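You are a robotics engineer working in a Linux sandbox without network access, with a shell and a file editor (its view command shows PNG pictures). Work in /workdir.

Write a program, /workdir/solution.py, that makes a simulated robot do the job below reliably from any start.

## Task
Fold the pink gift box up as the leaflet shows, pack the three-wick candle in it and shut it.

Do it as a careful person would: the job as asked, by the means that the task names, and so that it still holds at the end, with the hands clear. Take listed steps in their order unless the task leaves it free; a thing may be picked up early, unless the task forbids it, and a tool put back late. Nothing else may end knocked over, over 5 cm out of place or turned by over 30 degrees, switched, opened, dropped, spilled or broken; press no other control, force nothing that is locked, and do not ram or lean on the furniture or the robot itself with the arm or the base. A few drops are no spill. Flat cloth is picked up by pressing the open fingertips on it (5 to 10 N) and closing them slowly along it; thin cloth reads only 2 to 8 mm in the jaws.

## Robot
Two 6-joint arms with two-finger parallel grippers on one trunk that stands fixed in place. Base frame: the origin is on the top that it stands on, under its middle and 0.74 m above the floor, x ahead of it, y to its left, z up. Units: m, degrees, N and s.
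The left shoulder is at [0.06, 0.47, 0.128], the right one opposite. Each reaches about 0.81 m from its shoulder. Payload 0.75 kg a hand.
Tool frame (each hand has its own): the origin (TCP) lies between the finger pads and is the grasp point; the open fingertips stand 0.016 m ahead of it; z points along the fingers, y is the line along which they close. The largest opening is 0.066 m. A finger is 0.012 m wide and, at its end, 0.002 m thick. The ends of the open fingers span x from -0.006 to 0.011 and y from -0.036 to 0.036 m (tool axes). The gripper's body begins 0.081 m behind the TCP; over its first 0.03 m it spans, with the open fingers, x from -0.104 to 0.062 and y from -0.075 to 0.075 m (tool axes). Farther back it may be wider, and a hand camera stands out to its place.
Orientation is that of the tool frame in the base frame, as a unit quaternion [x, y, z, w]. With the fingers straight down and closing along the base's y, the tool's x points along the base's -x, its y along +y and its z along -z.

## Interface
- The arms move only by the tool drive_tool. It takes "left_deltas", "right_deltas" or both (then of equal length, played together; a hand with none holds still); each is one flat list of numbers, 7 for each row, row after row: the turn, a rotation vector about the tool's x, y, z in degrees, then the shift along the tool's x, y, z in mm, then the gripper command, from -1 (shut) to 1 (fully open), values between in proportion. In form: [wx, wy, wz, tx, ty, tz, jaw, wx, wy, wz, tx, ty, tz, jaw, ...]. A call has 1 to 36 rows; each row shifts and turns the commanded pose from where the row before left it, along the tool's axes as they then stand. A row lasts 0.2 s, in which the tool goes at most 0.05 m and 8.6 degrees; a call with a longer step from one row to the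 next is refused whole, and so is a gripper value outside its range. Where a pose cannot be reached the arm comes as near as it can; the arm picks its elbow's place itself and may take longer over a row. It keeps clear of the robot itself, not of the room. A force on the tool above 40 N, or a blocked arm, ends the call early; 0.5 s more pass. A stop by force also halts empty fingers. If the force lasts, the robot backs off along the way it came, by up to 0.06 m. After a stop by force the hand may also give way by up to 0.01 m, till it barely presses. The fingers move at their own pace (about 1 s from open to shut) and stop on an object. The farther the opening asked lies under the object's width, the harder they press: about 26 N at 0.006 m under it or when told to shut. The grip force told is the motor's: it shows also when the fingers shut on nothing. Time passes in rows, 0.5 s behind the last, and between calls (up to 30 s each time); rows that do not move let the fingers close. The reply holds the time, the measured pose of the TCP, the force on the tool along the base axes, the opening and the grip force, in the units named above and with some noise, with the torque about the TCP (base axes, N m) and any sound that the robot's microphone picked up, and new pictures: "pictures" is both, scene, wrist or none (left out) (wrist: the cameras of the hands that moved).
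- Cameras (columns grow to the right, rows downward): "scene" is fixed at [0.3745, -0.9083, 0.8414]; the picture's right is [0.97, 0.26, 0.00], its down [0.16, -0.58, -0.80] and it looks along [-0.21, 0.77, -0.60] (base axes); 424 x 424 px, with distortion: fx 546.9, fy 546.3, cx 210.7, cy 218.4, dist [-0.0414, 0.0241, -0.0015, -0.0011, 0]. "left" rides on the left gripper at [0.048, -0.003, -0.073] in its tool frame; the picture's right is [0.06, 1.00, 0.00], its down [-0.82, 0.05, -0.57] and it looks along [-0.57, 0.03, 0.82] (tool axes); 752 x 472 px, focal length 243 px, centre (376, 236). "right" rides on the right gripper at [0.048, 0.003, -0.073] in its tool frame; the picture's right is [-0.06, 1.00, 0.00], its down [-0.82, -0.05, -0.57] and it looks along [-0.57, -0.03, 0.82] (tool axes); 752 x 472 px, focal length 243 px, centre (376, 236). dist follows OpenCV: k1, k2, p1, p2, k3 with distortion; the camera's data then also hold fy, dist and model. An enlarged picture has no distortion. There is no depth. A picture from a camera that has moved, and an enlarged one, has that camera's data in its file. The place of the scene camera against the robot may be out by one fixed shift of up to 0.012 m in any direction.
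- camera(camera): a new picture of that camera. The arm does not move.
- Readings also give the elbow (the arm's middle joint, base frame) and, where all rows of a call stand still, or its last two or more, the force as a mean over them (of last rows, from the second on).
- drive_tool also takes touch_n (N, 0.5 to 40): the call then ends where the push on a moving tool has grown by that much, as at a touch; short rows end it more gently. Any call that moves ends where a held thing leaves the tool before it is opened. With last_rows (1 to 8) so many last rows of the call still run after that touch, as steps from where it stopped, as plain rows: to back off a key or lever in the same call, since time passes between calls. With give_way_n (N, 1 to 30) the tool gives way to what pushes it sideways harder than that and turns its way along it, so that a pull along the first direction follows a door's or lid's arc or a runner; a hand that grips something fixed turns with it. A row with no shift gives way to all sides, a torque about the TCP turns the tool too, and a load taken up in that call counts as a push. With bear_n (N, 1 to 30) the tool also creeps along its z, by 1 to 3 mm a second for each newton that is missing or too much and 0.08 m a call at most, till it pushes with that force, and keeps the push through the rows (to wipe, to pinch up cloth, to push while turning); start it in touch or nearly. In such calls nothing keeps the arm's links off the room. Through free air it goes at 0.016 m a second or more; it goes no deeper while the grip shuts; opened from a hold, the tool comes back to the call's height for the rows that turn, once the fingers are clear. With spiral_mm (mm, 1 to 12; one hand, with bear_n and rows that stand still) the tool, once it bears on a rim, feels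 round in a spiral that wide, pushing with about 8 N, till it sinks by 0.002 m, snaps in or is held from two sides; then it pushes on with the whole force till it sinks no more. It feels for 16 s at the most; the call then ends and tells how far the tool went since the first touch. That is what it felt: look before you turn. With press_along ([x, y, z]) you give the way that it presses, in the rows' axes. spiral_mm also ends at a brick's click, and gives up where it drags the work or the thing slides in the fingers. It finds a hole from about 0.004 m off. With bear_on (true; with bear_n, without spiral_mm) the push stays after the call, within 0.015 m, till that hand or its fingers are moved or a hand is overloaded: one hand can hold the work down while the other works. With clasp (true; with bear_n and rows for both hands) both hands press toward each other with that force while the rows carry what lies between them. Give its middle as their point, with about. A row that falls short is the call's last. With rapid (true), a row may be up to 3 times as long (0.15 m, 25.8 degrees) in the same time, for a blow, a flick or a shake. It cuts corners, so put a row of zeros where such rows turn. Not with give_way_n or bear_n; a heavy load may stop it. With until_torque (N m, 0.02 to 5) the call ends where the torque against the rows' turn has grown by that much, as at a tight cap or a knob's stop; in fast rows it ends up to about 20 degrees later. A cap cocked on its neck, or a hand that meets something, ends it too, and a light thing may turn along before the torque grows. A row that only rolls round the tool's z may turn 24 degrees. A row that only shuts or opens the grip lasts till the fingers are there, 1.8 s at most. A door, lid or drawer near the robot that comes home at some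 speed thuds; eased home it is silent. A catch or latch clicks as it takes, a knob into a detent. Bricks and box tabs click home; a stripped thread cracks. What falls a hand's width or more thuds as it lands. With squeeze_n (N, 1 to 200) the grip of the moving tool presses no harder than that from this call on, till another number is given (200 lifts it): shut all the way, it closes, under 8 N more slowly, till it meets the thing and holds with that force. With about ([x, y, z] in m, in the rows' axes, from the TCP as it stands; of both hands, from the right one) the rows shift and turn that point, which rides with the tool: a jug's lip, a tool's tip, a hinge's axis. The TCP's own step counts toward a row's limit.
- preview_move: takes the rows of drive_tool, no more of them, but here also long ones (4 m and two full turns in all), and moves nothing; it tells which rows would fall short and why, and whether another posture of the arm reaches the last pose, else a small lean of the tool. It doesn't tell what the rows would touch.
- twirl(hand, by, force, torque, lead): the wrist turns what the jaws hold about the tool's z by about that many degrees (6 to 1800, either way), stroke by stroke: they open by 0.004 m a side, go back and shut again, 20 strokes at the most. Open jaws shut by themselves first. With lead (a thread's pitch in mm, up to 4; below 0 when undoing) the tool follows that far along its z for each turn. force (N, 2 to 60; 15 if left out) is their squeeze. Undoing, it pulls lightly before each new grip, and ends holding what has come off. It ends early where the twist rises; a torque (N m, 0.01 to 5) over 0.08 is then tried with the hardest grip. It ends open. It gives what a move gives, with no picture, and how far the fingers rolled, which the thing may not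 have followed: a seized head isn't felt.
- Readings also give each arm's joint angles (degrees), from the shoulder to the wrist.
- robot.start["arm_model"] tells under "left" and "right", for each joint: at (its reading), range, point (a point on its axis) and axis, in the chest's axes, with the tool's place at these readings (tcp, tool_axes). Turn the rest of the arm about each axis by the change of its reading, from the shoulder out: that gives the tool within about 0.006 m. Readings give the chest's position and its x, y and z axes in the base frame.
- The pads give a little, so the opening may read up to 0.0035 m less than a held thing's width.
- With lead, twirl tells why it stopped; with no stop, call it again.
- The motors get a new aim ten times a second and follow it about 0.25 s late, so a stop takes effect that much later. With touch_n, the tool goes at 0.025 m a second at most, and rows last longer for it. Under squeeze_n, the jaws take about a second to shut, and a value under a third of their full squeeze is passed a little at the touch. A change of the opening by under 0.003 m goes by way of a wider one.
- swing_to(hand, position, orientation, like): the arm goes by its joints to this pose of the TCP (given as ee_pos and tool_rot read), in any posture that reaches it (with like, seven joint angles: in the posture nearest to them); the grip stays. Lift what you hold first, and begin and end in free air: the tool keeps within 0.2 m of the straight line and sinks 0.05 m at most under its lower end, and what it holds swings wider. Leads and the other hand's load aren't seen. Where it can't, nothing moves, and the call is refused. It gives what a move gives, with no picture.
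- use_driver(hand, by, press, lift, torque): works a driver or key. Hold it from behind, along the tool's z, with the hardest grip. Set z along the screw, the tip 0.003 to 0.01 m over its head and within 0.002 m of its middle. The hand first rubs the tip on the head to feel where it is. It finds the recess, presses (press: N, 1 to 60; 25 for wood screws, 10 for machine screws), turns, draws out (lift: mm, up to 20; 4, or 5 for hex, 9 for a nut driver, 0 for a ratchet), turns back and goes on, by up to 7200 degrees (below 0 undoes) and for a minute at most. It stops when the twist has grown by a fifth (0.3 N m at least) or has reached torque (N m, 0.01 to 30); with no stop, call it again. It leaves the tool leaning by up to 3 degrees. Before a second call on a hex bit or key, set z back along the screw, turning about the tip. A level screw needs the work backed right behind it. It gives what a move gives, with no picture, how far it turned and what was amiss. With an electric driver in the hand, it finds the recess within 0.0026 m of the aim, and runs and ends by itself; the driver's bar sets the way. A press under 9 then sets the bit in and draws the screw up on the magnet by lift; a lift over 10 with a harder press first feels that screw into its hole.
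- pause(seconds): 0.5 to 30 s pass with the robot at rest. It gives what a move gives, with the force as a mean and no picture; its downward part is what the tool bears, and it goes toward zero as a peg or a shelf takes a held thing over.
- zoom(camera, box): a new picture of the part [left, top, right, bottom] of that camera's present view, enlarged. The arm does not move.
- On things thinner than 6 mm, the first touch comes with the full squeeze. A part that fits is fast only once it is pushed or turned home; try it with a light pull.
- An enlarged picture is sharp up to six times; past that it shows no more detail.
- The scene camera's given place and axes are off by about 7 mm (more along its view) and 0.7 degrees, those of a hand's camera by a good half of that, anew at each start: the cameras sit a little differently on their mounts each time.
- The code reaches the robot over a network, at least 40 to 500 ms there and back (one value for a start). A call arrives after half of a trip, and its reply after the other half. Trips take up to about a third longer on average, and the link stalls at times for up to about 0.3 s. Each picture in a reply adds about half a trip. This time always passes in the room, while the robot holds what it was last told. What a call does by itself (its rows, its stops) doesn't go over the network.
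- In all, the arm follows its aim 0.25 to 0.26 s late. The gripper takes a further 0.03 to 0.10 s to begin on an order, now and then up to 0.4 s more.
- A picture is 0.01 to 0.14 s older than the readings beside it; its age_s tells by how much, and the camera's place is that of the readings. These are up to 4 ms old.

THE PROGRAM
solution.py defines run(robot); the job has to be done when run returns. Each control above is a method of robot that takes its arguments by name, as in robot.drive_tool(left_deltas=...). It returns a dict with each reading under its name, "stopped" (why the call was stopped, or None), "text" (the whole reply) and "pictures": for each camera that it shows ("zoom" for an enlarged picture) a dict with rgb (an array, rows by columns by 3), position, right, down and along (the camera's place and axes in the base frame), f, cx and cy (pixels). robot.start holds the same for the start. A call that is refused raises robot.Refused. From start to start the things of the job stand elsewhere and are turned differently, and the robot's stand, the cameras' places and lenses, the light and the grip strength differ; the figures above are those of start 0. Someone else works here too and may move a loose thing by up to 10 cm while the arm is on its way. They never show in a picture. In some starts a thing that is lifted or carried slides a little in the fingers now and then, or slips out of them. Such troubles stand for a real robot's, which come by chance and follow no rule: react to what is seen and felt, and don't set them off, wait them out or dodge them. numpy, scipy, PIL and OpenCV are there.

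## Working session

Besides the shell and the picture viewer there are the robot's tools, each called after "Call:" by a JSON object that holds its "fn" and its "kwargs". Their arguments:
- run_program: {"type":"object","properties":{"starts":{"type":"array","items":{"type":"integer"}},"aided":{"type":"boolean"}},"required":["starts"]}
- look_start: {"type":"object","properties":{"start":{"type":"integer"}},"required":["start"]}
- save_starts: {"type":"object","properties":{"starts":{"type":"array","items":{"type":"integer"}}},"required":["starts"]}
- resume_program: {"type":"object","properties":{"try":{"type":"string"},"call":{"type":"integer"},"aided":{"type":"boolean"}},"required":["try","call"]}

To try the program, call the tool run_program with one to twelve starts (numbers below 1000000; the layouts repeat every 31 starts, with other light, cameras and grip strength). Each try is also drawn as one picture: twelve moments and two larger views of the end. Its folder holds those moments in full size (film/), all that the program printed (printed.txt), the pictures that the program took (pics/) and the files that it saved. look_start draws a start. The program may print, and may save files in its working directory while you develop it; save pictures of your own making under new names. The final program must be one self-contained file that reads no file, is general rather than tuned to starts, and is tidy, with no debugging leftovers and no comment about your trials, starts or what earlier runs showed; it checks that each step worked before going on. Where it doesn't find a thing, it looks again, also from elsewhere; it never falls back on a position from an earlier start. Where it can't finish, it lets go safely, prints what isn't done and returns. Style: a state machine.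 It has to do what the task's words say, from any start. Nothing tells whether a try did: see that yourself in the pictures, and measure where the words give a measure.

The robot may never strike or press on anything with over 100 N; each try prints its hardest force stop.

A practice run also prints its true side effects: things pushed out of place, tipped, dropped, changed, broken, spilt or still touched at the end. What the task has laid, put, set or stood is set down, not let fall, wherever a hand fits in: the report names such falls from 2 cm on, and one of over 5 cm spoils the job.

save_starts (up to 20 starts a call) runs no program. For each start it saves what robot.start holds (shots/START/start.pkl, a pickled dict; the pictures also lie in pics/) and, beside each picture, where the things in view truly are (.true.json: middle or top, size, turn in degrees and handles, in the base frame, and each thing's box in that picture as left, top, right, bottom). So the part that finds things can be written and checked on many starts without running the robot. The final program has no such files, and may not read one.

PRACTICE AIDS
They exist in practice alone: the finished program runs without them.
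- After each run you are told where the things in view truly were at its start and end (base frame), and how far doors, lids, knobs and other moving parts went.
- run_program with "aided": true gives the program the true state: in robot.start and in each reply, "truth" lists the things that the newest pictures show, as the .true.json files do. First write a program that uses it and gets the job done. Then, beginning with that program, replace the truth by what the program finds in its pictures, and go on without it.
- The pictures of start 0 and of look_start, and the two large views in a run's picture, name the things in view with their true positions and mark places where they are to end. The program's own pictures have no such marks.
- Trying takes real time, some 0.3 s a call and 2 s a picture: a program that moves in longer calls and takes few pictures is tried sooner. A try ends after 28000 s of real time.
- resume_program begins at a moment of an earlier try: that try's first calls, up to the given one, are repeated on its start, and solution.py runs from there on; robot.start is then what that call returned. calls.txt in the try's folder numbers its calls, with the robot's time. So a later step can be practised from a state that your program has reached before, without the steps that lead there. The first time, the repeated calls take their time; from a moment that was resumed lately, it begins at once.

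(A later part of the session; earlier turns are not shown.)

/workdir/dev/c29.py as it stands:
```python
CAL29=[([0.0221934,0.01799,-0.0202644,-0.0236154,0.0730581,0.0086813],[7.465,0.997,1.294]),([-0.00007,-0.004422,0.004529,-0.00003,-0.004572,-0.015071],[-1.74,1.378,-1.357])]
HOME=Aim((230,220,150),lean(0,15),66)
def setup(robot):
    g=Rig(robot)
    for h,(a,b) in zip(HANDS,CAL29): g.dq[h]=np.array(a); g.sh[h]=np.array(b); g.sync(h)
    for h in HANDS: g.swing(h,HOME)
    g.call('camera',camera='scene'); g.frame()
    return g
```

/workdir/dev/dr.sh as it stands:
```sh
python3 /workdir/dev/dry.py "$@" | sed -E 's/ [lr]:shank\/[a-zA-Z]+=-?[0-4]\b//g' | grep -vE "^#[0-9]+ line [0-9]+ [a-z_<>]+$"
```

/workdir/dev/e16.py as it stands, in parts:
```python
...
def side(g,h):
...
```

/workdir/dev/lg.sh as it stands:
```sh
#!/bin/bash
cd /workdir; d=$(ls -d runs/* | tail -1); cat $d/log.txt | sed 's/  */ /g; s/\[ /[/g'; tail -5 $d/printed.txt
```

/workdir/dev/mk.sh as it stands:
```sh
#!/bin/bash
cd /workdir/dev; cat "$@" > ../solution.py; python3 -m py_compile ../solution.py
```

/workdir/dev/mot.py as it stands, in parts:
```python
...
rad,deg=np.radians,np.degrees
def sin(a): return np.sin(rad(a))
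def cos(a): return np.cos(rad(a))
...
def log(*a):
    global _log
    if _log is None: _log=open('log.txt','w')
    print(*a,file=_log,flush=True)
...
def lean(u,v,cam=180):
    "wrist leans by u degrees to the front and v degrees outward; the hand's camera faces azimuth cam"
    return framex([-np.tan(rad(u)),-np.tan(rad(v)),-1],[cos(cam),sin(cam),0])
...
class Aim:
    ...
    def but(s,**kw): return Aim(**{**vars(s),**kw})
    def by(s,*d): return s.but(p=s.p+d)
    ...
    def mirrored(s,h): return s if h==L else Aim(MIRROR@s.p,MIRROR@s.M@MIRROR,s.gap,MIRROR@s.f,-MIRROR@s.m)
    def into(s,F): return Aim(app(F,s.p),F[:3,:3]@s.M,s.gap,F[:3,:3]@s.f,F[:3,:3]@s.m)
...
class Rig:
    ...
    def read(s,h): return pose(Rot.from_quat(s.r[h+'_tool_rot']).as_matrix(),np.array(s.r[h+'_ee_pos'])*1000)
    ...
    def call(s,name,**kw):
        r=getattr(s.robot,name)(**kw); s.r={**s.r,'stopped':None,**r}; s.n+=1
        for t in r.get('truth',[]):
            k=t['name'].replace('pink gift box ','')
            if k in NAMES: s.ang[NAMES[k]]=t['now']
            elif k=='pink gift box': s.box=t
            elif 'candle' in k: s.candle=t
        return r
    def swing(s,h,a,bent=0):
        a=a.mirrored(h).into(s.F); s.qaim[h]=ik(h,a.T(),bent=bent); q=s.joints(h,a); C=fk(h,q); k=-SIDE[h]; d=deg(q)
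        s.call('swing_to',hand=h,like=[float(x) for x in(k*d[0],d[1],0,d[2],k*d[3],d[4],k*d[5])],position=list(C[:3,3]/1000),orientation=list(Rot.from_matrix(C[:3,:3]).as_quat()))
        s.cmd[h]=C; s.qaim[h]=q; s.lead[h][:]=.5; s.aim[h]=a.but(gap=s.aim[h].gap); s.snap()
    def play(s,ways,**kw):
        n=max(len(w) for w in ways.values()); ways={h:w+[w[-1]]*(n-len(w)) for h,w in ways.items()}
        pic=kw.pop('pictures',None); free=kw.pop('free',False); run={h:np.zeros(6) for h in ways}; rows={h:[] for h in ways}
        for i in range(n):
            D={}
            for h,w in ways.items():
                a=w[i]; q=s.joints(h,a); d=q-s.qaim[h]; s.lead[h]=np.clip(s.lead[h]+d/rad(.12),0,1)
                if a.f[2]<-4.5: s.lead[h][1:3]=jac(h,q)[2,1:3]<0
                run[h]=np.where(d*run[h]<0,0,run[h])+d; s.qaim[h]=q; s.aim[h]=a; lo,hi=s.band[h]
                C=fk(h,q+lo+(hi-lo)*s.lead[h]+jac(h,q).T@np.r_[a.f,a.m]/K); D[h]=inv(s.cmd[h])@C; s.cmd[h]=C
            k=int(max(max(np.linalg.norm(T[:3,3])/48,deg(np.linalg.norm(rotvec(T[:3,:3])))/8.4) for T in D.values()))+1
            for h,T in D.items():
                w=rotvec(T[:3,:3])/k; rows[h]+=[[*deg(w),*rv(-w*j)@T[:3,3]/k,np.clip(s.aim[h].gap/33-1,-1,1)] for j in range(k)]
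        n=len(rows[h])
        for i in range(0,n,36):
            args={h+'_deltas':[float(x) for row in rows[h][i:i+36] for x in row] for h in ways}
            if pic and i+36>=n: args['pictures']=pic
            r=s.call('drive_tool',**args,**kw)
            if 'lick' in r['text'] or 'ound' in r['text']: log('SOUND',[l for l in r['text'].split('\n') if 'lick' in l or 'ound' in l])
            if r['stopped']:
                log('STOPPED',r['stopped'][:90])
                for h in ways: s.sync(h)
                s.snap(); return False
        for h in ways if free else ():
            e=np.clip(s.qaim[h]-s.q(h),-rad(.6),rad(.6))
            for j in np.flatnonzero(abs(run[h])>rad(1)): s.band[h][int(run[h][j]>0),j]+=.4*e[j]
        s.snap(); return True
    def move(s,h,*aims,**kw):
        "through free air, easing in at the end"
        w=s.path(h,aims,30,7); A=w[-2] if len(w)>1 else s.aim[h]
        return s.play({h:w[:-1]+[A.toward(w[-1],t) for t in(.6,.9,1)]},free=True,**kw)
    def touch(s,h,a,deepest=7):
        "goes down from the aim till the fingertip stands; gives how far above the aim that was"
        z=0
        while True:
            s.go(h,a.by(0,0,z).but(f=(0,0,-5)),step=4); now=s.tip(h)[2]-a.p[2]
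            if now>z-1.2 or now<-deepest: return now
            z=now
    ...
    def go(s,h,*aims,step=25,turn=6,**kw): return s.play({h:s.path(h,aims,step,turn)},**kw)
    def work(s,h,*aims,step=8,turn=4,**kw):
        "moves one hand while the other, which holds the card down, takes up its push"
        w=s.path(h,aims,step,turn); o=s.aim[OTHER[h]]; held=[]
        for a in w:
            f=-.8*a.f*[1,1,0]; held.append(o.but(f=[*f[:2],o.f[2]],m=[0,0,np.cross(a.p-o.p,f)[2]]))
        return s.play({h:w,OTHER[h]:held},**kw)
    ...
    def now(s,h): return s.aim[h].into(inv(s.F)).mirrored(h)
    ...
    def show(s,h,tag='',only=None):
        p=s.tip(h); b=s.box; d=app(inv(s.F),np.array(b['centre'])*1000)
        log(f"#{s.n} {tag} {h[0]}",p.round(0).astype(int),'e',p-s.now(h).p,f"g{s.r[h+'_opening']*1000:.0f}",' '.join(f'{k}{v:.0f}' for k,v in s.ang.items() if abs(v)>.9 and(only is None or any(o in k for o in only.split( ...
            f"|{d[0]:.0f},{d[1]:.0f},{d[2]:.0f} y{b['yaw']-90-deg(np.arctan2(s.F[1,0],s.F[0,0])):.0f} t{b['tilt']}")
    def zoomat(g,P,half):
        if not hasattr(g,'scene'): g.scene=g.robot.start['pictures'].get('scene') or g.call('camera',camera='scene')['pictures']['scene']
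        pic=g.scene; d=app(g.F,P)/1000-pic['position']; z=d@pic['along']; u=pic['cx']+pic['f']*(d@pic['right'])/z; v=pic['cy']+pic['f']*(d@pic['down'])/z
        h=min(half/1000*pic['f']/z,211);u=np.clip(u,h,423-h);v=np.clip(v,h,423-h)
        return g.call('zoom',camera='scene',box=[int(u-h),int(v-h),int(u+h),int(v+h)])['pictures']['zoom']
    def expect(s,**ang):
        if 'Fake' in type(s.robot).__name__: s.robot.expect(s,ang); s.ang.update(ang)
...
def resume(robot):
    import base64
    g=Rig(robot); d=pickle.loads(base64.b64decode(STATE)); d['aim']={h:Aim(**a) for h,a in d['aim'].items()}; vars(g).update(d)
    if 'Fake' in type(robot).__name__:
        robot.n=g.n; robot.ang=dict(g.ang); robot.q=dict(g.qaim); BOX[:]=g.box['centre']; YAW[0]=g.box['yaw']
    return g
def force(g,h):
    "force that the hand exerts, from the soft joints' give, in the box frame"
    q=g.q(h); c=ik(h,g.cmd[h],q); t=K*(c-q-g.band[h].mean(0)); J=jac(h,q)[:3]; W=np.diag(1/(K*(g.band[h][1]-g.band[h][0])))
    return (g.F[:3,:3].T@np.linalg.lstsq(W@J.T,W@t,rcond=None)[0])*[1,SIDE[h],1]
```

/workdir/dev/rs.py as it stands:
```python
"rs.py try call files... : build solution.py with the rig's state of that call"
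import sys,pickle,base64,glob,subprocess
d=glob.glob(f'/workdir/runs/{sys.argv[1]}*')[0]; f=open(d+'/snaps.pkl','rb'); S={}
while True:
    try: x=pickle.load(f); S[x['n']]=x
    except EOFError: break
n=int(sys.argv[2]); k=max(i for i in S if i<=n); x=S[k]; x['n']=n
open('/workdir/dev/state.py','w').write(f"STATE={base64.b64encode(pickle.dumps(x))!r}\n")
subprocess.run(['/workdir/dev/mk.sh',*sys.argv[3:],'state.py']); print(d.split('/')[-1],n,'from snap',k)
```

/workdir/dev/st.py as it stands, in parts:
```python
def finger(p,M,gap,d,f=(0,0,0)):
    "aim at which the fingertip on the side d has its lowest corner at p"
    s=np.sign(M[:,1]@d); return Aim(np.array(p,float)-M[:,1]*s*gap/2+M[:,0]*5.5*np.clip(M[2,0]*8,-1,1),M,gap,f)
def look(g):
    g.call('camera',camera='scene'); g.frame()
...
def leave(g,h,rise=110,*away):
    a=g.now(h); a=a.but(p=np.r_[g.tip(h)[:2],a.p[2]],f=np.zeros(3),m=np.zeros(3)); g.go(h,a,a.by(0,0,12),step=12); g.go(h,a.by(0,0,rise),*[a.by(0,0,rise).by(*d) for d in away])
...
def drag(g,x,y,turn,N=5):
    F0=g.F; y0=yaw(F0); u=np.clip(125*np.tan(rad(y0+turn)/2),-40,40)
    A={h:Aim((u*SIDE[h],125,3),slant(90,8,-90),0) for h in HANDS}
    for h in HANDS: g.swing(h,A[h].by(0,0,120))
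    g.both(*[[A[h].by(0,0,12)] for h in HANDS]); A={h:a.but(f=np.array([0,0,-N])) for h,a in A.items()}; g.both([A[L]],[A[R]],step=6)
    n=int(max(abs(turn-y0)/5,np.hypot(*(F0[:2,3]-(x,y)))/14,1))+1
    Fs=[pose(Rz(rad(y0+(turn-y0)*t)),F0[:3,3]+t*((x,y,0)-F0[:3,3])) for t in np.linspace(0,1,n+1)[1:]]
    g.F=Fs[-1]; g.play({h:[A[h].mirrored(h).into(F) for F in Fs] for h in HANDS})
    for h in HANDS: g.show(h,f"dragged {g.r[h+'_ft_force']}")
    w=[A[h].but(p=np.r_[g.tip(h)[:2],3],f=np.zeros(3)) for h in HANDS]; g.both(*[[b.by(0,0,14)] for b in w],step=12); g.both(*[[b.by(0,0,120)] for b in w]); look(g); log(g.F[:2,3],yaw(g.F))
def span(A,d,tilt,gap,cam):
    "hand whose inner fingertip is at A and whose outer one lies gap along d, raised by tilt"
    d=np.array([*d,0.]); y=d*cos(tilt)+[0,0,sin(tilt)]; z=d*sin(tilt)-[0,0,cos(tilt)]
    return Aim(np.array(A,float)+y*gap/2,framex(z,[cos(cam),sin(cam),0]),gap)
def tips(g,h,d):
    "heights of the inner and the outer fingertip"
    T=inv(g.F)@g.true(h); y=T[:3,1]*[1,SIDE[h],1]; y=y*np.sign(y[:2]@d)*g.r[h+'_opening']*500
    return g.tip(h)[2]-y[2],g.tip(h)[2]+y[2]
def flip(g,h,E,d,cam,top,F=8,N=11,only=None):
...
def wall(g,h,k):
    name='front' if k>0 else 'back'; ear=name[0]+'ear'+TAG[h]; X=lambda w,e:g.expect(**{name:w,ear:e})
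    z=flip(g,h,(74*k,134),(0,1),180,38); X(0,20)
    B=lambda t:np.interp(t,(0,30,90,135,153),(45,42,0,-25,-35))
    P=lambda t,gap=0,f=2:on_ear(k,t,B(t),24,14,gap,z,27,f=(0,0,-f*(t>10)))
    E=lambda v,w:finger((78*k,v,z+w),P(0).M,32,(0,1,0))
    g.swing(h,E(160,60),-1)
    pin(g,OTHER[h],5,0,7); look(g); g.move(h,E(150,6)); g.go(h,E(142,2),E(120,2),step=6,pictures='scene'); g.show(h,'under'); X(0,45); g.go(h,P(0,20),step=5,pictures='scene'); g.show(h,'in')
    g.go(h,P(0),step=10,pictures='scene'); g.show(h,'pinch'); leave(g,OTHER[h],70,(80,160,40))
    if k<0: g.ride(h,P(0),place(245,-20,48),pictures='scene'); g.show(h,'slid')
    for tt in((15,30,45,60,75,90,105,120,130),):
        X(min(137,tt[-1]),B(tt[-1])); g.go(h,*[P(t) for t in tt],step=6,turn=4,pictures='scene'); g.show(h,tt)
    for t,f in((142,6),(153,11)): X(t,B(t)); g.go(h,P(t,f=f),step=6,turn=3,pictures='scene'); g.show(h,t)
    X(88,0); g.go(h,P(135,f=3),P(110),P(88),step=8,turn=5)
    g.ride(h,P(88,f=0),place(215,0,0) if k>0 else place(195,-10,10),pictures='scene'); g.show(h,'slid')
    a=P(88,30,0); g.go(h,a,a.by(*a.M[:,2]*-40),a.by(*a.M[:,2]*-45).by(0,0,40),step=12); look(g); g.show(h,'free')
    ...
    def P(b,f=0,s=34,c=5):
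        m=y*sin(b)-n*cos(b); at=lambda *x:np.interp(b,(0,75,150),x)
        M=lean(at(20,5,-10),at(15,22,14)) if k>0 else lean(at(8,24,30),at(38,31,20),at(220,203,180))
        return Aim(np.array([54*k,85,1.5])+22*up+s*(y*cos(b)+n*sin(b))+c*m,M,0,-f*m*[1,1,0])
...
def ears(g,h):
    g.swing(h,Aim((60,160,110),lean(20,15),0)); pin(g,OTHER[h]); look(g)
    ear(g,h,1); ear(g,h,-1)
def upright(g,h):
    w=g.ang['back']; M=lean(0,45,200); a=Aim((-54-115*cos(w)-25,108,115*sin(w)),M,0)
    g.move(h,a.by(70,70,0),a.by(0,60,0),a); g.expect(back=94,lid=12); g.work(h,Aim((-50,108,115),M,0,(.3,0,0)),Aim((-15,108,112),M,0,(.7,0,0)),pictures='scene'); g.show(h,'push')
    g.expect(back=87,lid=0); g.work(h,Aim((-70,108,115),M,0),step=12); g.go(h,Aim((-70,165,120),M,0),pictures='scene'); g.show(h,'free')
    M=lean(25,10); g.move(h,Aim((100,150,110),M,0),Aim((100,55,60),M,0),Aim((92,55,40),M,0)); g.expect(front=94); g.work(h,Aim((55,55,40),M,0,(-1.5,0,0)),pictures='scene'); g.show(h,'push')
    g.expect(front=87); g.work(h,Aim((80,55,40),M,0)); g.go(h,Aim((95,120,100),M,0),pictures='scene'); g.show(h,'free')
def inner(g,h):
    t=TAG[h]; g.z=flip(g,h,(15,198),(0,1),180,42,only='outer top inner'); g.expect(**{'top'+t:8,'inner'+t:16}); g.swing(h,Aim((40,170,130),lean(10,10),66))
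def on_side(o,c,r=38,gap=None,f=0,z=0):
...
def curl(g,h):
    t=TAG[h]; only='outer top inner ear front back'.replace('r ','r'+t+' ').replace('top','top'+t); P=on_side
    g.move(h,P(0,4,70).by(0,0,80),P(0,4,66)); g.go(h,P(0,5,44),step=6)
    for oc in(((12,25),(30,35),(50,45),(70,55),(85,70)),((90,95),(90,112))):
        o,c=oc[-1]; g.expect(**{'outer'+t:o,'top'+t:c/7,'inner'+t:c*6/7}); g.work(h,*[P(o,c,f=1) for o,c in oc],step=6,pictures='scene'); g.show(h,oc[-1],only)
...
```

```bash
cd /workdir/dev
python3 - <<'EOF'
import re
s=open('mot.py').read()
s=s.replace("""s.n+=1
        for t in r.get('truth',[]):""","""s.n+=1
        for h in HANDS:
            if np.linalg.norm(r.get(h+'_ft_force',0))>26: log(f'  #{s.n} F',h[0],np.round(r[h+'_ft_force']))
        for t in r.get('truth',[]):""")
s=s.replace("log('STOPPED',r['stopped'][:90])","log('STOPPED',s.n,r['stopped'][:200])")
open('mot.py','w').write(s)
s=open('st.py').read()
s=s.replace("g.go(h,E(142,2),E(120,2),step=6,pictures='scene')","g.go(h,E(142,2),E(120,2.5),step=5,pictures='scene')")
open('st.py','w').write(s)
EOF
cat > e17.py <<'EOF'
def run(robot):
    g=resume(robot); look(g); g.expect(**g.ang); g.swing(L,Aim((60,200,130),lean(10,10),66))
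    wall(g,R,-1); wall(g,R,1)
    g.swing(R,Aim((40,170,130),lean(10,10),66)); inner(g,L); inner(g,R); ears(g,R); leave(g,L,80,(40,110,30)); ears(g,L); upright(g,L); side(g,L)
EOF
python3 rs.py 032 11 mot.py geo.py c29.py st.py e16.py e17.py; ./dr.sh | tail -5
```

```text
032_start29 11 from snap 10
#138 line 305 upright Lrail/Rrail=15
#148 line 334 side Lrail/Rrail=14
#149 line 334 side Lrail/Rrail=13 Lrail/Rcam=15
#150 line 334 side Lrail/Rrail=13
calls 153 time 303
```

Call:
{"fn": "resume_program", "kwargs": {"try": "032_start29", "call": 11, "aided": true}}

```text
start 29: the program ran to its end; ended at 333 s after 145 calls; force stops 0; side effects: gift mailer is still touched; picture: runs/050_start29/film.png
truly, at the start (base frame, m): pink gift box middle [0.222, -0.014, 0.002], turned 89.0 degrees; three-wick candle middle [0.108, 0.269, 0.017], turned 28.0 degrees; pink gift box inside top [0.218, -0.014, 0.003], turned 89.0 degrees; pink gift box left front ear middle [0.3, -0.123, 0.002], turned to -0.0 degrees (shut 90.0, open 0.0); pink gift box front wall middle [0.302, -0.014, 0.002], turned to 0.0 degrees (shut 90.0, open 0.0); pink gift box left outer wall middle [0.22, -0.129, 0.002], turned to -0.0 degrees (shut 90.0, open 0.0); pink gift box left wall top middle [0.22, -0.158, 0.002], turned to 0.0 degrees (shut 90.0, open 0.0); pink gift box right front ear middle [0.302, 0.094, 0.002], turned to -0.0 degrees (shut 90.0, open 0.0); pink gift box left inner wall middle [0.22, -0.188, 0.002], turned to 0.0 degrees (shut 90.0, open 0.0); pink gift box left back ear middle [0.141, -0.121, 0.002], turned to 0.0 degrees (shut 90.0, open 0.0); pink gift box right outer wall middle [0.223, 0.101, 0.002], turned to -0.0 degrees (shut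 90.0, open 0.0); pink gift box back wall middle [0.141, -0.013, 0.002], turned to -0.0 degrees (shut 90.0, open 0.0); pink gift box right inner wall middle [0.223, 0.161, 0.002], turned to 0.0 degrees (shut 90.0, open 0.0); pink gift box right wall top middle [0.223, 0.131, 0.002], turned to 0.0 degrees (shut 90.0, open 0.0); pink gift box right back ear middle [0.143, 0.096, 0.002], turned to 0.0 degrees (shut 90.0, open 0.0); pink gift box left lid wing middle [0.06, -0.108, 0.002], turned to 0.0 degrees (shut 90.0, open 0.0)
truly, at the end (base frame, m): pink gift box middle [0.217, 0.001, 0.002], turned 92.0 degrees; three-wick candle middle [0.108, 0.269, 0.017], turned 28.0 degrees; pink gift box inside top [0.213, 0.0, 0.003], turned 92.0 degrees; pink gift box front wall middle [0.276, 0.003, 0.027], turned to 77.2 degrees (shut 90.0, open 0.0); pink gift box right inner wall middle [0.213, 0.11, 0.07], turned to 72.6 degrees (shut 90.0, open 0.0); pink gift box left front ear middle [0.257, -0.088, 0.031], turned to 76.6 degrees (shut 90.0, open 0.0); pink gift box back wall middle [0.157, -0.002, 0.028], turned to 78.6 degrees (shut 90.0, open 0.0); pink gift box left back ear middle [0.183, -0.093, 0.031], turned to 70.9 degrees (shut 90.0, open 0.0); pink gift box right wall top middle [0.212, 0.123, 0.046], turned to 1.5 degrees (shut 90.0, open 0.0); pink gift box right lid wing middle [0.144, 0.093, 0.107], turned to 15.9 degrees (shut 90.0, open 0.0); pink gift box left outer wall middle [0.221, -0.114, 0.002], turned to 0.1 degrees (shut 90.0, open 0.0); pink gift box right front ear middle [0.25, 0.092, 0.031], turned to 77.5 degrees (shut 90.0, open 0.0); pink gift box right outer wall middle [0.213, 0.105, 0.023], turned to 52.4 degrees (shut 90.0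, open 0.0); pink gift box right back ear middle [0.177, 0.089, 0.031], turned to 78.0 degrees (shut 90.0, open 0.0); pink gift box left wall top middle [0.222, -0.144, 0.002], turned to 0.9 degrees (shut 90.0, open 0.0); pink gift box lid middle [0.143, -0.002, 0.105], turned to 1.1 degrees (shut 90.0, open 0.0)
truly, parts that move: pink gift box left front ear turns from 90 (shut) to 0 (open) degrees: -0 at the start, -28.8 to 148.9 on the way, 76.6 at the end; pink gift box front wall turns from 90 (shut) to 0 (open) degrees: 0 at the start, 0 to 143.8 on the way, 77.2 at the end; pink gift box left outer wall turns from 90 (shut) to 0 (open) degrees: -0 at the start, -0.2 to 2.8 on the way, 0.1 at the end; pink gift box left wall top turns from 90 (shut) to 0 (open) degrees: 0 at the start, 0 to 4.9 on the way, 0.9 at the end; pink gift box right front ear turns from 90 (shut) to 0 (open) degrees: -0 at the start, -16.2 to 148.5 on the way, 77.5 at the end; pink gift box left inner wall turns from 90 (shut) to 0 (open) degrees: 0 at the start, 0 to 43.7 on the way, 17.7 at the end; pink gift box left back ear turns from 90 (shut) to 0 (open) degrees: 0 at the start, -31.9 to 138.3 on the way, 70.9 at the end; pink gift box right outer wall turns from 90 (shut) to 0 (open) degrees: -0 at the start, -0.2 to 93.9 on the way, 52.4 at the end
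```

```bash
cd /workdir/dev; ./lg.sh | grep -E "STOP| F |SOUND"; ./lg.sh | tail -18
```

```text
 #41 F r [-12. -2. 30.]
 #54 F r [0. -20. 21.]
 #85 F l [-4. 22. 22.]
 #98 F r [-3. -20. 24.]
 #150 F l [-1. -10. 30.]
 #152 F l [-6. 14. 35.]
 #153 F l [3. -16. 34.]
 #154 F l [0. -8. 35.]
#138 free l [-71 164 120] e [-1.4 -1.2 -0.1] g0 innerL16 fearL77 fearR77 front68 bearL73 topR1 innerR18 wingL16 bearR71 back79 lid1 |0,-3,2 y1 t0
#140 push l [57 58 33] e [2. 2.6 -6.7] g0 innerL16 fearL77 fearR77 front88 bearL73 topR1 innerR18 wingL16 bearR71 back78 lid1 |-3,-4,2 y4 t0
#142 free l [94 121 93] e [-1.4 0.9 -7. ] g0 innerL16 fearL77 fearR77 front82 bearL73 topR1 innerR18 wingL16 bearR71 back78 lid1 |-3,-4,2 y4 t0
#145 (86, 9, 29, 13, 1) l [0 101 68] e [1.2 -1.2 0.7] g35 innerL68 topL14 outerL64 fearL82 front78 bearL80 back74 |-3,-4,2 y4 t0
#146 (90, 25, 35, 12, 3, 1) l [-3 90 65] e [-1.5 -3.5 0.6] g35 innerL77 topL13 outerL70 fearL84 front78 bearL82 back73 |-3,-4,2 y4 t0
#147 (90, 45, 45, 12, 4, 2) l [-3 88 56] e [-1.4 -1.5 -3.4] g35 innerL96 topL13 outerL71 fearL84 front78 bearL82 back73 |-3,-4,2 y4 t0
#148 (90, 65, 55, 12, 4, 2) l [-3 88 56] e [-1.6 -0.6 2.7] g35 innerL100 topL12 outerL71 fearL84 front78 bearL84 back73 |-3,-4,2 y4 t0
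#149 (90, 80, 60, 14, 4, 3) l [-3 89 56] e [-1.8 0.2 9. ] g36 innerL103 topL10 outerL71 fearL84 front78 bearL82 back74 |-3,-4,2 y4 t0
 #150 F l [-1. -10. 30.]
#150 (90, 90, 70, 18, 3, 4) l [-3 86 55] e [-1.2 -5.6 15.9] g36 innerL103 topL9 outerL74 fearL85 front78 bearL90 back74 |-3,-4,2 y4 t0
#151 (75, 30, 24) l [-1 70 50] e [0.3 -13.4 23.5] g28 innerL109 outerL91 fearL91 front78 bearL123 back80 |-3,-4,2 y4 t0
 #152 F l [-6. 14. 35.]
#152 (82, 36, 14) l [-1 69 50] e [0.4 -12.7 29.9] g24 innerL116 topL-8 outerL94 fearL109 front77 bearL129 back82 |-3,-4,2 y4 t0
 #153 F l [3. -16. 34.]
#153 (90, 38, 6) l [-1 69 50] e [0.6 -16.2 32.8] g24 innerL117 topL-8 outerL94 fearL108 front77 bearL128 back82 |-3,-4,2 y4 t0
 #154 F l [0. -8. 35.]
#154 (90, 38, 0) l [-1 72 50] e [0.6 -13.4 32.8] g20 innerL123 topL-9 outerL92 fearL100 front77 bearL115 back83 |-3,-4,2 y4 t0
#156 free l [0 85 104] e [1.8 -0.9 -3. ] g40 innerL73 topL2 outerL52 fearL78 front77 bearL78 back79 |-2,-4,2 y4 t0
```

```bash
cd /workdir; cat runs/025*/log.txt | cut -c1-160 | head -40
```

```text
#5 over r [  0 169   7] e [-0.1 -0.3 -1. ] g66  |-0,0,2 y0 t0
#7 down -1.2 r [ -2 171   0] e [-2.1  2.4 -0.3] g66  |-0,0,2 y0 t0
#8 shut r [ -2 169   1] e [-2.   1.6 -0.2] g60 topR1 |-1,-0,2 y0 t0
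#9 t5 r [ -2 167   4] e [-1.6  1.8 -0.4] g60 topR5 innerR4 |-0,1,2 y0 t0
#10 t12 r [ -2 166   8] e [-2.   1.1 -0.4] g59 topR8 innerR8 |1,2,2 y0 t0
#11 t20 r [ -2 163  11] e [-2.  -1.1 -0.5] g59 topR13 innerR12 |2,4,2 y0 t0
#12 t30 r [ -2 159  16] e [-2.  -2.1 -0.5] g58 topR16 innerR19 |2,5,2 y0 t0
#13 t40 r [ -2 156  20] e [-2.1 -2.6 -0.6] g57 topR16 innerR30 |2,5,2 y0 t0
#16 free r [  1 157  95] e [ 0.7 -1.4 -5.4] g66 topR3 innerR11 |2,6,2 y0 t0
#19 over l [75 36  7] e [-1.7  1.  -0.7] g66 topR3 innerR11 |0,0,2 y0 t0
#21 down -1.2 l [75 37  1] e [-1.9  1.7 -0.1] g66 topR3 innerR11 |0,0,2 y0 t0
#22 shut l [77 38  0] e [ 2.4  3.  -0.5] g45 topR3 innerR11 |-7,1,2 y0 t0
#23 t5 l [63 38  0] e [-3.4  2.9 -3.7] g10 topR3 innerR11 |-16,1,2 y1 t0
#24 t12 l [49 38  0] e [ 0.3  3.4 -2.9] g0 topR3 innerR11 |-23,1,2 y1 t0
#27 free l [48 35 76] e [-0.8  0.3 -7.1] g66 topR3 innerR11 |-52,-1,2 y2 t0
```

```bash
cd /workdir/dev
cat > e16.py <<'EOF'
def inner(g,h):
    t=TAG[h]; g.z=flip(g,h,(15,197),(0,1),180,46,F=2.5,only='outer top inner'); g.expect(**{'top'+t:20,'inner'+t:2}); g.swing(h,Aim((40,170,130),lean(10,10),66))
def on_side(o,t,i,r=38,fn=0,ft=0,gap=None):
    a=o+t+i; v=88.3+53*cos(o)+6.8*cos(o+t)+r*cos(a)+2*sin(a); w=1.5+53*sin(o)+6.8*sin(o+t)+r*sin(a)-2*cos(a)
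    gap=np.interp(a,(125,180),(0,52)) if gap is None else gap
    return finger((4,v,w),lean(np.interp(a,(60,160),(22,8)),np.interp(a,(20,70,120,180,235),(40,36,22,14,0))),gap,(0,-1,0),(0,-fn*sin(a)+ft*cos(a),fn*cos(a)+ft*sin(a)))
def side(g,h):
    T=TAG[h]; only='outer top inner ear front back'.replace('r ','r'+T+' ').replace('top','top'+T); P=on_side
    X=lambda o,t,i,*_:g.expect(**{'outer'+T:o,'top'+T:t,'inner'+T:i})
    g.move(h,P(0,1,3,70).by(0,0,80),P(0,1,3,66)); g.go(h,P(0,1,4,44),step=6)
    for w in(((12,22,3,38,1),(30,30,6,38,1),(50,36,8,38,1),(70,42,9,38,1),(86,50,10,38,1)),((90,70,11,38,2),(90,88,14,38,3))):
        X(*w[-1]); g.work(h,*[P(*x) for x in w],step=6,pictures='scene'); g.show(h,w[-1],only)
    for i,gap in((32,42),(48,35),(62,28),(75,20),(90,10),(90,0)):
        X(90,90,i); a=P(90,90,i,38,2*cos(i),2*sin(i),gap=max(gap,12)); g.go(h,a.but(gap=gap),step=5,pictures='scene'); g.show(h,(i,gap),only)
    g.zoomat((0,88*SIDE[h],40),110)
    a=g.now(h).but(gap=40,f=np.zeros(3)); g.go(h,a,a.by(0,0,90),step=14,pictures='scene'); g.show(h,'free',only)
EOF
cat > e17.py <<'EOF'
def run(robot):
    g=resume(robot); look(g); g.expect(**g.ang); g.swing(L,Aim((60,200,130),lean(10,10),66))
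    wall(g,R,-1); wall(g,R,1)
    g.swing(R,Aim((40,170,130),lean(10,10),66)); inner(g,L); inner(g,R)
    if g.ang['topL']<10: return
    ears(g,R); leave(g,L,80,(40,110,30)); ears(g,L); upright(g,L); side(g,L); leave(g,R,80,(40,110,30))
EOF
python3 rs.py 032 11 mot.py geo.py c29.py st.py e16.py e17.py; ./dr.sh | tail -8
```

```text
032_start29 11 from snap 10
#136 line 304 upright l:jump=-16
#137 line 304 upright Lrail/Rrail=12
#138 line 305 upright Lrail/Rrail=15
#145 line 336 side Lrail/Rrail=11 Lrail/Rcam=11
#146 line 336 side Lrail/Rrail=11 Lrail/Rcam=9
#147 line 336 side Lrail/Rrail=13 Lrail/Rcam=11
#148 line 336 side Lrail/Rrail=13
calls 153 time 307
```

Call:
{"fn": "resume_program", "kwargs": {"try": "032_start29", "call": 11, "aided": true}}

```text
start 29: the program ran to its end; ended at 212 s after 90 calls; force stops 1, the hardest at 40 N; side effects: none; picture: runs/051_start29/film.png
truly, at the start (base frame, m): pink gift box middle [0.222, -0.014, 0.002], turned 89.0 degrees; three-wick candle middle [0.108, 0.269, 0.017], turned 28.0 degrees; pink gift box inside top [0.218, -0.014, 0.003], turned 89.0 degrees; pink gift box left front ear middle [0.3, -0.123, 0.002], turned to -0.0 degrees (shut 90.0, open 0.0); pink gift box front wall middle [0.302, -0.014, 0.002], turned to 0.0 degrees (shut 90.0, open 0.0); pink gift box left outer wall middle [0.22, -0.129, 0.002], turned to -0.0 degrees (shut 90.0, open 0.0); pink gift box left wall top middle [0.22, -0.158, 0.002], turned to 0.0 degrees (shut 90.0, open 0.0); pink gift box right front ear middle [0.302, 0.094, 0.002], turned to -0.0 degrees (shut 90.0, open 0.0); pink gift box left inner wall middle [0.22, -0.188, 0.002], turned to 0.0 degrees (shut 90.0, open 0.0); pink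 gift box left back ear middle [0.141, -0.121, 0.002], turned to 0.0 degrees (shut 90.0, open 0.0); pink gift box right outer wall middle [0.223, 0.101, 0.002], turned to -0.0 degrees (shut 90.0, open 0.0); pink gift box back wall middle [0.141, -0.013, 0.002], turned to -0.0 degrees (shut 90.0, open 0.0); pink gift box right inner wall middle [0.223, 0.161, 0.002], turned to 0.0 degrees (shut 90.0, open 0.0); pink gift box right wall top middle [0.223, 0.131, 0.002], turned to 0.0 degrees (shut 90.0, open 0.0); pink gift box right back ear middle [0.143, 0.096, 0.002], turned to 0.0 degrees (shut 90.0, open 0.0); pink gift box left lid wing middle [0.06, -0.108, 0.002], turned to 0.0 degrees (shut 90.0, open 0.0)
truly, at the end (base frame, m): pink gift box middle [0.22, -0.002, 0.002], turned 87.0 degrees; three-wick candle middle [0.108, 0.269, 0.017], turned 28.0 degrees; pink gift box inside top [0.216, -0.002, 0.003], turned 87.0 degrees; pink gift box left front ear middle [0.273, -0.113, 0.026], turned to -1.0 degrees (shut 90.0, open 0.0); pink gift box right front ear middle [0.286, 0.103, 0.026], turned to -4.7 degrees (shut 90.0, open 0.0); pink gift box right inner wall middle [0.229, 0.17, 0.012], turned to 20.7 degrees (shut 90.0, open 0.0); pink gift box left inner wall middle [0.211, -0.174, 0.013], turned to 22.8 degrees (shut 90.0, open 0.0); pink gift box right wall top middle [0.228, 0.143, 0.002], turned to 1.5 degrees (shut 90.0, open 0.0); pink gift box left wall top middle [0.212, -0.147, 0.002], turned to 1.6 degrees (shut 90.0, open 0.0); pink gift box right outer wall middle [0.226, 0.113, 0.002], turned to -0.0 degrees (shut 90.0, open 0.0); pink gift box left outer wall middle [0.214, -0.117, 0.002], turned to -0.0 degrees (shut 90.0, open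 0.0); pink gift box right lid wing middle [0.141, 0.099, 0.104], turned to 0.4 degrees (shut 90.0, open 0.0); pink gift box left lid wing middle [0.13, -0.094, 0.104], turned to 0.3 degrees (shut 90.0, open 0.0); pink gift box right back ear middle [0.164, 0.11, 0.025], turned to -2.2 degrees (shut 90.0, open 0.0); pink gift box left back ear middle [0.15, -0.107, 0.025], turned to -8.0 degrees (shut 90.0, open 0.0); pink gift box front wall middle [0.278, -0.005, 0.027], turned to 80.9 degrees (shut 90.0, open 0.0)
truly, parts that move: pink gift box left front ear turns from 90 (shut) to 0 (open) degrees: -0 at the start, -29.3 to 45.5 on the way, -1 at the end; pink gift box front wall turns from 90 (shut) to 0 (open) degrees: 0 at the start, 0 to 143.9 on the way, 80.9 at the end; pink gift box left outer wall turns from 90 (shut) to 0 (open) degrees: -0 at the start, -0.2 to 2.8 on the way, -0 at the end; pink gift box left wall top turns from 90 (shut) to 0 (open) degrees: 0 at the start, 0 to 2.8 on the way, 1.6 at the end; pink gift box right front ear turns from 90 (shut) to 0 (open) degrees: -0 at the start, -16.4 to 0.1 on the way, -4.7 at the end; pink gift box left inner wall turns from 90 (shut) to 0 (open) degrees: 0 at the start, 0 to 51.4 on the way, 22.8 at the end; pink gift box left back ear turns from 90 (shut) to 0 (open) degrees: 0 at the start, -32.7 to 45.1 on the way, -8 at the end; pink gift box right outer wall turns from 90 (shut) to 0 (open) degrees: -0 at the start, -0.8 to 0.6 on the way, -0 at the end
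```

```bash
cd /workdir/dev; ./lg.sh | grep -E "STOP| F |SOUND"; ./lg.sh | grep -E "level|shut|top [lr]|free" | sed -n 10,22p;  ./lg.sh | tail -14
```

```text
 #21 F r [6. -13. 23.]
 #40 F r [-4. 4. 27.]
 #53 F r [-0. -21. 22.]
 #84 F l [-3. 22. 22.]
 #97 F r [-5. -21. 26.]
STOPPED 98 stopped in row 2 (right hand): the force on the tool passed its limit at 40 N (the readings are from after the stop); the commanded pose is now the measured one
#75 free r [56 142 84] e [0.7 0.6 -1. ] g30 fearL-5 front81 bearL-2 topR1 bearR-8 back73 |0,0,2 y0 t0
#81 level 1.5 -0.6 l [12 173 2] e [-2.7 2. -0.9] g64 topR1 |0,0,2 y0 t0
#83 shut l [12 171 1] e [-3.4 2.7 0. ] g58 topL1 topR1 |-0,1,2 y0 t0
#84 top l [10 160 20] e [-4.7 3.2 -1.4] g52 innerL48 topL4 topR1 |1,-1,2 y1 t0
#87 free l [12 179 65] e [0.5 1.1 -1.8] g66 innerL21 topL2 topR1 |0,-0,2 y0 t0
#94 level 1.4 -1.1 r [14 173 2] e [-0.6 1.7 -0.4] g65 innerL21 topL2 topR1 |0,-0,2 y0 t0
#96 shut r [14 171 0] e [-0.6 2.9 0.1] g61 innerL21 topL2 topR1 |0,-0,2 y0 t0
#97 top r [14 160 23] e [-1.2 1.2 0.2] g56 innerL21 topL2 topR3 innerR51 |1,1,2 y0 t0
#100 free r [14 168 70] e [0. -3.1 2.4] g66 innerL21 topL2 topR2 innerR23 |0,0,2 y0 t0
#71 153 r [37 96 20] e [0.6 -0. 2. ] g4 fearL-16 fearR-29 front144 bearL-4 outerR1 bearR-8 back75 |-4,-3,1 y3 t0
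#73 slid r [57 96 27] e [2.2 -3.2 2.6] g2 fearL-5 fearR-1 front89 bearL-2 outerR3 topR2 bearR-8 back73 |6,4,8 y-2 t4
#75 free r [56 142 84] e [0.7 0.6 -1. ] g30 fearL-5 front81 bearL-2 topR1 bearR-8 back73 |0,0,2 y0 t0
#81 level 1.5 -0.6 l [12 173 2] e [-2.7 2. -0.9] g64 topR1 |0,0,2 y0 t0
#83 shut l [12 171 1] e [-3.4 2.7 0. ] g58 topL1 topR1 |-0,1,2 y0 t0
 #84 F l [-3. 22. 22.]
#84 top l [10 160 20] e [-4.7 3.2 -1.4] g52 innerL48 topL4 topR1 |1,-1,2 y1 t0
#87 free l [12 179 65] e [0.5 1.1 -1.8] g66 innerL21 topL2 topR1 |0,-0,2 y0 t0
#94 level 1.4 -1.1 r [14 173 2] e [-0.6 1.7 -0.4] g65 innerL21 topL2 topR1 |0,-0,2 y0 t0
#96 shut r [14 171 0] e [-0.6 2.9 0.1] g61 innerL21 topL2 topR1 |0,-0,2 y0 t0
 #97 F r [-5. -21. 26.]
#97 top r [14 160 23] e [-1.2 1.2 0.2] g56 innerL21 topL2 topR3 innerR51 |1,1,2 y0 t0
STOPPED 98 stopped in row 2 (right hand): the force on the tool passed its limit at 40 N (the readings are from after the stop); the commanded pose is now the measured one
#100 free r [14 168 70] e [0. -3.1 2.4] g66 innerL21 topL2 topR2 innerR23 |0,0,2 y0 t0
```

```bash
cd /workdir; awk '/^def span|^def flip|^def run/,0' runs/025*/solution.py | cut -c1-260 | head -40; for r in runs/0{3,4}*; do grep -hE "inner" $r/log.txt | grep -E " (top|t[0-9]+) " | cut -c1-150 | sed "s|^|$(basename $r) |" | head -4; done
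```

```text
def span(A,d,tilt,gap,cam,side=0):
    "hand whose inner fingertip is at A and whose outer one lies gap along d, raised by tilt"
    d=np.array([*d,0.]); y=d*cos(tilt)+[0,0,sin(tilt)]; z=d*sin(tilt)-[0,0,cos(tilt)]
    return Aim(np.array(A,float)+y*gap/2,framex(z,[cos(cam),sin(cam),0]),gap)
def flip(g,h,E,d,cam,tilts,th=-2,F=4.5,N=10,only=None):
    d3=np.array([*d,0.]); A=np.array([*E,3.])-d3*62
    a=span(A,d,th,66,cam); g.swing(h,a.by(0,0,90)); g.move(h,a.by(0,0,6)); g.show(h,'over',only)
    z=g.touch(h,a); A[2]+=z; a=span(A,d,th,66,cam); f=np.array([0,0,-N]); m=lambda a:np.cross(A-a.p,f)/1000
    g.go(h,a.but(f=f,m=m(a))); g.show(h,f'down {z:.1f}',only)
    a=span(A,d,th,62,cam); a=a.but(f=f,m=m(a),gap=0).mirrored(h).into(g.F); g.play({h:[a]*6},squeeze_n=F,pictures='scene'); g.show(h,'shut',only)
    for t in tilts:
        gap=g.r[h+'_opening']*1000; a=span(A,d,t,gap,cam); g.go(h,a.but(f=f,m=m(a),gap=0),step=3,turn=2,pictures='scene'); g.show(h,f't{t}',only)
        if gap<25: break
    return A
def run(robot):
    g=setup(robot)
    A=flip(g,R,(0,198),(0,1),0,(5,12,20,30,40))
    g.zoomat((0,-150,30),90)
    a=g.now(R); g.go(R,a.but(gap=66,f=np.zeros(3),m=np.zeros(3))); g.go(R,g.now(R).by(0,0,80),pictures='scene'); g.show(R,'free')
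    g.swing(R,HOME); g.frame()
    A=flip(g,L,(106,35),(1,0),90,(5,12,20,30,40))
    g.zoomat((80,30,30),90)
    a=g.now(L); g.go(L,a.but(gap=66,f=np.zeros(3),m=np.zeros(3))); g.go(L,g.now(L).by(0,0,80),pictures='scene'); g.show(L,'free')
043_start29 #102 t42 l [ 19 164  19] e [ 3.7  3.9 -1. ] g56 innerL41 topL5 |-0,1,2 y0 t0
043_start29 #115 t42 r [ 10 160  19] e [-4.9  0.  -1.6] g56 innerL13 topL-1 topR7 innerR38 |5,4,2 y-2 t0
046_start29 #82 top l [ 11 163  19] e [-4.3  4.  -0.5] g53 innerL43 topL6 |-0,1,2 y0 t0
046_start29 #95 top r [ 14 162  21] e [-0.8  1.2  0. ] g57 innerL18 topL1 topR3 innerR48 |0,0,2 y0 t0
048_start29 #94 top l [ 13 162  20] e [-2.3  1.3 -0.9] g58 innerL45 topL5 topR1 |-2,1,2 y0 t0
048_start29 #107 top r [ 14 162  21] e [-1.4  1.8  0.2] g57 innerL19 topL1 topR6 innerR43 |1,1,2 y-1 t0
```

```bash
cd /workdir/dev; cat > e18.py <<'EOF'
def flip2(g,h,E,d,cam,F,N,shut,pull=0,only=None):
    A=np.array([*E,3.])-np.array([*d,0.])*60
    a=span(A+[0,0,3.6],d,-5.7,66,cam); g.swing(h,a.by(0,0,70)); g.move(h,a.by(0,0,7)); g.touch(h,a); zb=tips(g,h,d)[1]
    a=span(A+[0,0,zb],d,1,66,cam); g.go(h,a.by(0,0,6),step=6,turn=3); g.touch(h,a); za=tips(g,h,d)[0]
    A[2]=za; f=np.array([0,0,-N]); t0=deg((zb+.2-za)/66)
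    def at(t,gap,ask):
        a=span(A,d,t,gap,cam); return a.but(f=f,m=np.cross(A-a.p,f)/1000,gap=ask)
    S=lambda tag:g.show(h,f"{tag} ff{g.r[h+'_finger_force']} {g.r[h+'_ft_force']} {force(g,h)}",only)
    g.go(h,at(t0,66,66),step=4,turn=1)
    g.play({h:[at(t0,60,shut).mirrored(h).into(g.F)]*5},squeeze_n=F,pictures='scene'); gap=g.r[h+'_opening']*1000; S('shut')
    for t in(8,16,24,32,44):
        g.go(h,at(t,gap-.5,shut),step=3,turn=2.5,pictures='scene'); gap=g.r[h+'_opening']*1000; S(t)
        if gap<45: break
    a=g.now(h).but(f=np.zeros(3),m=np.zeros(3),gap=66); g.play({h:[b.mirrored(h).into(g.F) for b in(a,a,a.by(0,0,4),a.by(0,0,8))]},squeeze_n=200); a=g.now(h); g.go(h,a.by(*(a.M[:,2]*-15)).by(0,0,10),span(A+[0,0,60],d,10,66,cam),step=15); look(g); g.show(h,'free',only)
    g.swing(h,HOME)
def run(robot):
    g=setup(robot)
    flip2(g,L,(15,198),(0,1),180,3,11,0,only='outerL topL innerL'); flip2(g,R,(15,198),(0,1),180,3,6,0,only='outerR topR innerR')
EOF
./mk.sh mot.py geo.py c29.py st.py e18.py; ./dr.sh
```

```text
calls 27 time 49
```

Call:
{"fn": "run_program", "kwargs": {"starts": [29], "aided": true}}

```text
start 29: the program ran to its end; ended at 59 s after 36 calls; force stops 0; side effects: none; picture: runs/052_start29/film.png
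truly, at the start (base frame, m): pink gift box middle [0.222, -0.014, 0.002], turned 89.0 degrees; three-wick candle middle [0.108, 0.269, 0.017], turned 28.0 degrees; pink gift box inside top [0.218, -0.014, 0.003], turned 89.0 degrees; pink gift box left front ear middle [0.3, -0.123, 0.002], turned to -0.0 degrees (shut 90.0, open 0.0); pink gift box front wall middle [0.302, -0.014, 0.002], turned to 0.0 degrees (shut 90.0, open 0.0); pink gift box left outer wall middle [0.22, -0.129, 0.002], turned to -0.0 degrees (shut 90.0, open 0.0); pink gift box left wall top middle [0.22, -0.158, 0.002], turned to 0.0 degrees (shut 90.0, open 0.0); pink gift box right front ear middle [0.302, 0.094, 0.002], turned to -0.0 degrees (shut 90.0, open 0.0); pink gift box left inner wall middle [0.22, -0.188, 0.002], turned to 0.0 degrees (shut 90.0, open 0.0); pink gift box left back ear middle [0.141, -0.121, 0.002], turned to 0.0 degrees (shut 90.0, open 0.0); pink gift box right outer wall middle [0.223, 0.101, 0.002], turned to -0.0 degrees (shut 90.0, open 0.0); pink gift box back wall middle [0.141, -0.013, 0.002], turned to -0.0 degrees (shut 90.0, open 0.0); pink gift box right inner wall middle [0.223, 0.161, 0.002], turned to 0.0 degrees (shut 90.0, open 0.0); pink gift box right wall top middle [0.223, 0.131, 0.002], turned to 0.0 degrees (shut 90.0, open 0.0); pink gift box right back ear middle [0.143, 0.096, 0.002], turned to 0.0 degrees (shut 90.0, open 0.0); pink gift box left lid wing middle [0.06, -0.108, 0.002], turned to 0.0 degrees (shut 90.0, open 0.0)
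truly, at the end (base frame, m): pink gift box middle [0.221, -0.016, 0.002], turned 89.0 degrees; three-wick candle middle [0.108, 0.269, 0.017], turned 28.0 degrees; pink gift box inside top [0.217, -0.016, 0.003], turned 89.0 degrees; pink gift box right front ear middle [0.301, 0.092, 0.002], turned to 0.0 degrees (shut 90.0, open 0.0); pink gift box left front ear middle [0.299, -0.125, 0.002], turned to 0.0 degrees (shut 90.0, open 0.0); pink gift box right inner wall middle [0.223, 0.157, 0.01], turned to 17.2 degrees (shut 90.0, open 0.0); pink gift box left inner wall middle [0.219, -0.189, 0.009], turned to 16.3 degrees (shut 90.0, open 0.0); pink gift box right wall top middle [0.223, 0.129, 0.002], turned to 0.7 degrees (shut 90.0, open 0.0); pink gift box left wall top middle [0.219, -0.161, 0.002], turned to 0.3 degrees (shut 90.0, open 0.0); pink gift box right outer wall middle [0.222, 0.099, 0.002], turned to -0.0 degrees (shut 90.0, open 0.0); pink gift box left outer wall middle [0.219, -0.131, 0.002], turned to -0.0 degrees (shut 90.0, open 0.0); pink gift box front wall middle [0.301, -0.017, 0.002], turned to 0.1 degrees (shut 90.0, open 0.0); pink gift box right back ear middle [0.143, 0.094, 0.002], turned to 0.0 degrees (shut 90.0, open 0.0); pink gift box left back ear middle [0.14, -0.123, 0.002], turned to 0.0 degrees (shut 90.0, open 0.0); pink gift box back wall middle [0.14, -0.015, 0.002], turned to -0.0 degrees (shut 90.0, open 0.0); pink gift box right lid wing middle [0.061, 0.082, 0.002], turned to 0.0 degrees (shut 90.0, open 0.0)
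truly, parts that move: pink gift box left front ear turns from 90 (shut) to 0 (open) degrees: -0 at the start, -0 to -0 on the way, 0 at the end; pink gift box front wall turns from 90 (shut) to 0 (open) degrees: 0 at the start, 0 to 0.1 on the way, 0.1 at the end; pink gift box left outer wall turns from 90 (shut) to 0 (open) degrees: -0 at the start, -0.2 to -0 on the way, -0 at the end; pink gift box left wall top turns from 90 (shut) to 0 (open) degrees: 0 at the start, 0 to 11.4 on the way, 0.3 at the end; pink gift box right front ear turns from 90 (shut) to 0 (open) degrees: -0 at the start, -0 to -0 on the way, 0 at the end; pink gift box left inner wall turns from 90 (shut) to 0 (open) degrees: 0 at the start, 0 to 42.4 on the way, 16.3 at the end; pink gift box left back ear turns from 90 (shut) to 0 (open) degrees: 0 at the start, 0 to 0 on the way, 0 at the end; pink gift box right outer wall turns from 90 (shut) to 0 (open) degrees: -0 at the start, -0.3 to -0 on the way, -0 at the end
```

```bash
cd /workdir/dev; ./lg.sh
```

```text
#10 shut ff4.8 [-1.0, 6.3, 14.2] [-0.3 -0.2 -16.8] l [14 171 0] e [-1.4 3.2 0. ] g62 topL1 |-0,1,2 y1 t0
#11 8 ff4.1 [-0.6, 6.1, 12.6] [-1.2 2.1 -0.7] l [13 171 5] e [-1.9 2.6 -0.2] g61 innerL5 topL6 |-0,1,2 y1 t0
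#12 16 ff2.7 [-1.3, 9.8, 15.7] [-0.6 -0.1 1.3] l [13 170 9] e [-2. 2.5 -0.4] g61 innerL10 topL10 |-0,1,2 y1 t0
#13 24 ff9.3 [1.6, 6.4, 16.5] [0.2 -2.6 -0.3] l [13 170 13] e [-2.1 4.3 -0.8] g57 innerL17 topL11 |-0,1,2 y1 t0
 #14 F l [-3. 21. 22.]
#14 32 ff1.6 [-3.0, 20.9, 22.3] [0.2 -3.6 0.9] l [12 167 16] e [-2.7 4.7 -0.3] g56 innerL27 topL9 |0,-1,2 y1 t0
 #15 F l [-3. 21. 23.]
#15 44 ff1.2 [-2.6, 21.1, 23.0] [0.1 -4. -0.3] l [12 161 20] e [-2.7 3.2 -0.8] g55 innerL43 topL6 |0,-3,2 y1 t0
#18 free l [17 177 65] e [0.9 -0. -2.2] g66 innerL17 |0,0,2 y0 t0
#27 shut ff4.0 [-2.2, -5.4, 8.1] [-0.6 0.1 -11.2] r [13 171 0] e [-2. 3.4 0. ] g61 |0,0,2 y0 t0
#28 8 ff3.0 [-2.6, -7.2, 10.7] [-0.7 1.3 -3.9] r [13 171 6] e [-2.2 2.9 0.1] g61 topR6 innerR6 |0,0,2 y0 t0
#29 16 ff1.6 [-3.0, -9.6, 12.5] [-0.1 -0.5 3.3] r [13 170 10] e [-2.2 3.1 0.2] g60 topR10 innerR10 |0,0,2 y0 t0
#30 24 ff3.6 [-2.8, -12.8, 12.4] [0.2 -1.6 0.6] r [13 169 14] e [-2.2 4.1 0.1] g57 topR11 innerR18 |0,0,2 y0 t0
#31 32 ff1.5 [-3.4, -17.3, 15.7] [0.6 -3.2 0.9] r [13 167 17] e [-2.2 5.1 0.9] g57 topR11 innerR26 |0,0,2 y0 t0
#32 44 ff1.2 [-3.1, -15.1, 15.8] [0.4 -3.4 0.3] r [13 162 22] e [-1.7 4.1 0.9] g56 topR8 innerR42 |-0,1,2 y0 t0
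#35 free r [14 176 66] e [-0.9 0.2 -1.4] g66 innerR16 |0,-0,2 y0 t0
```

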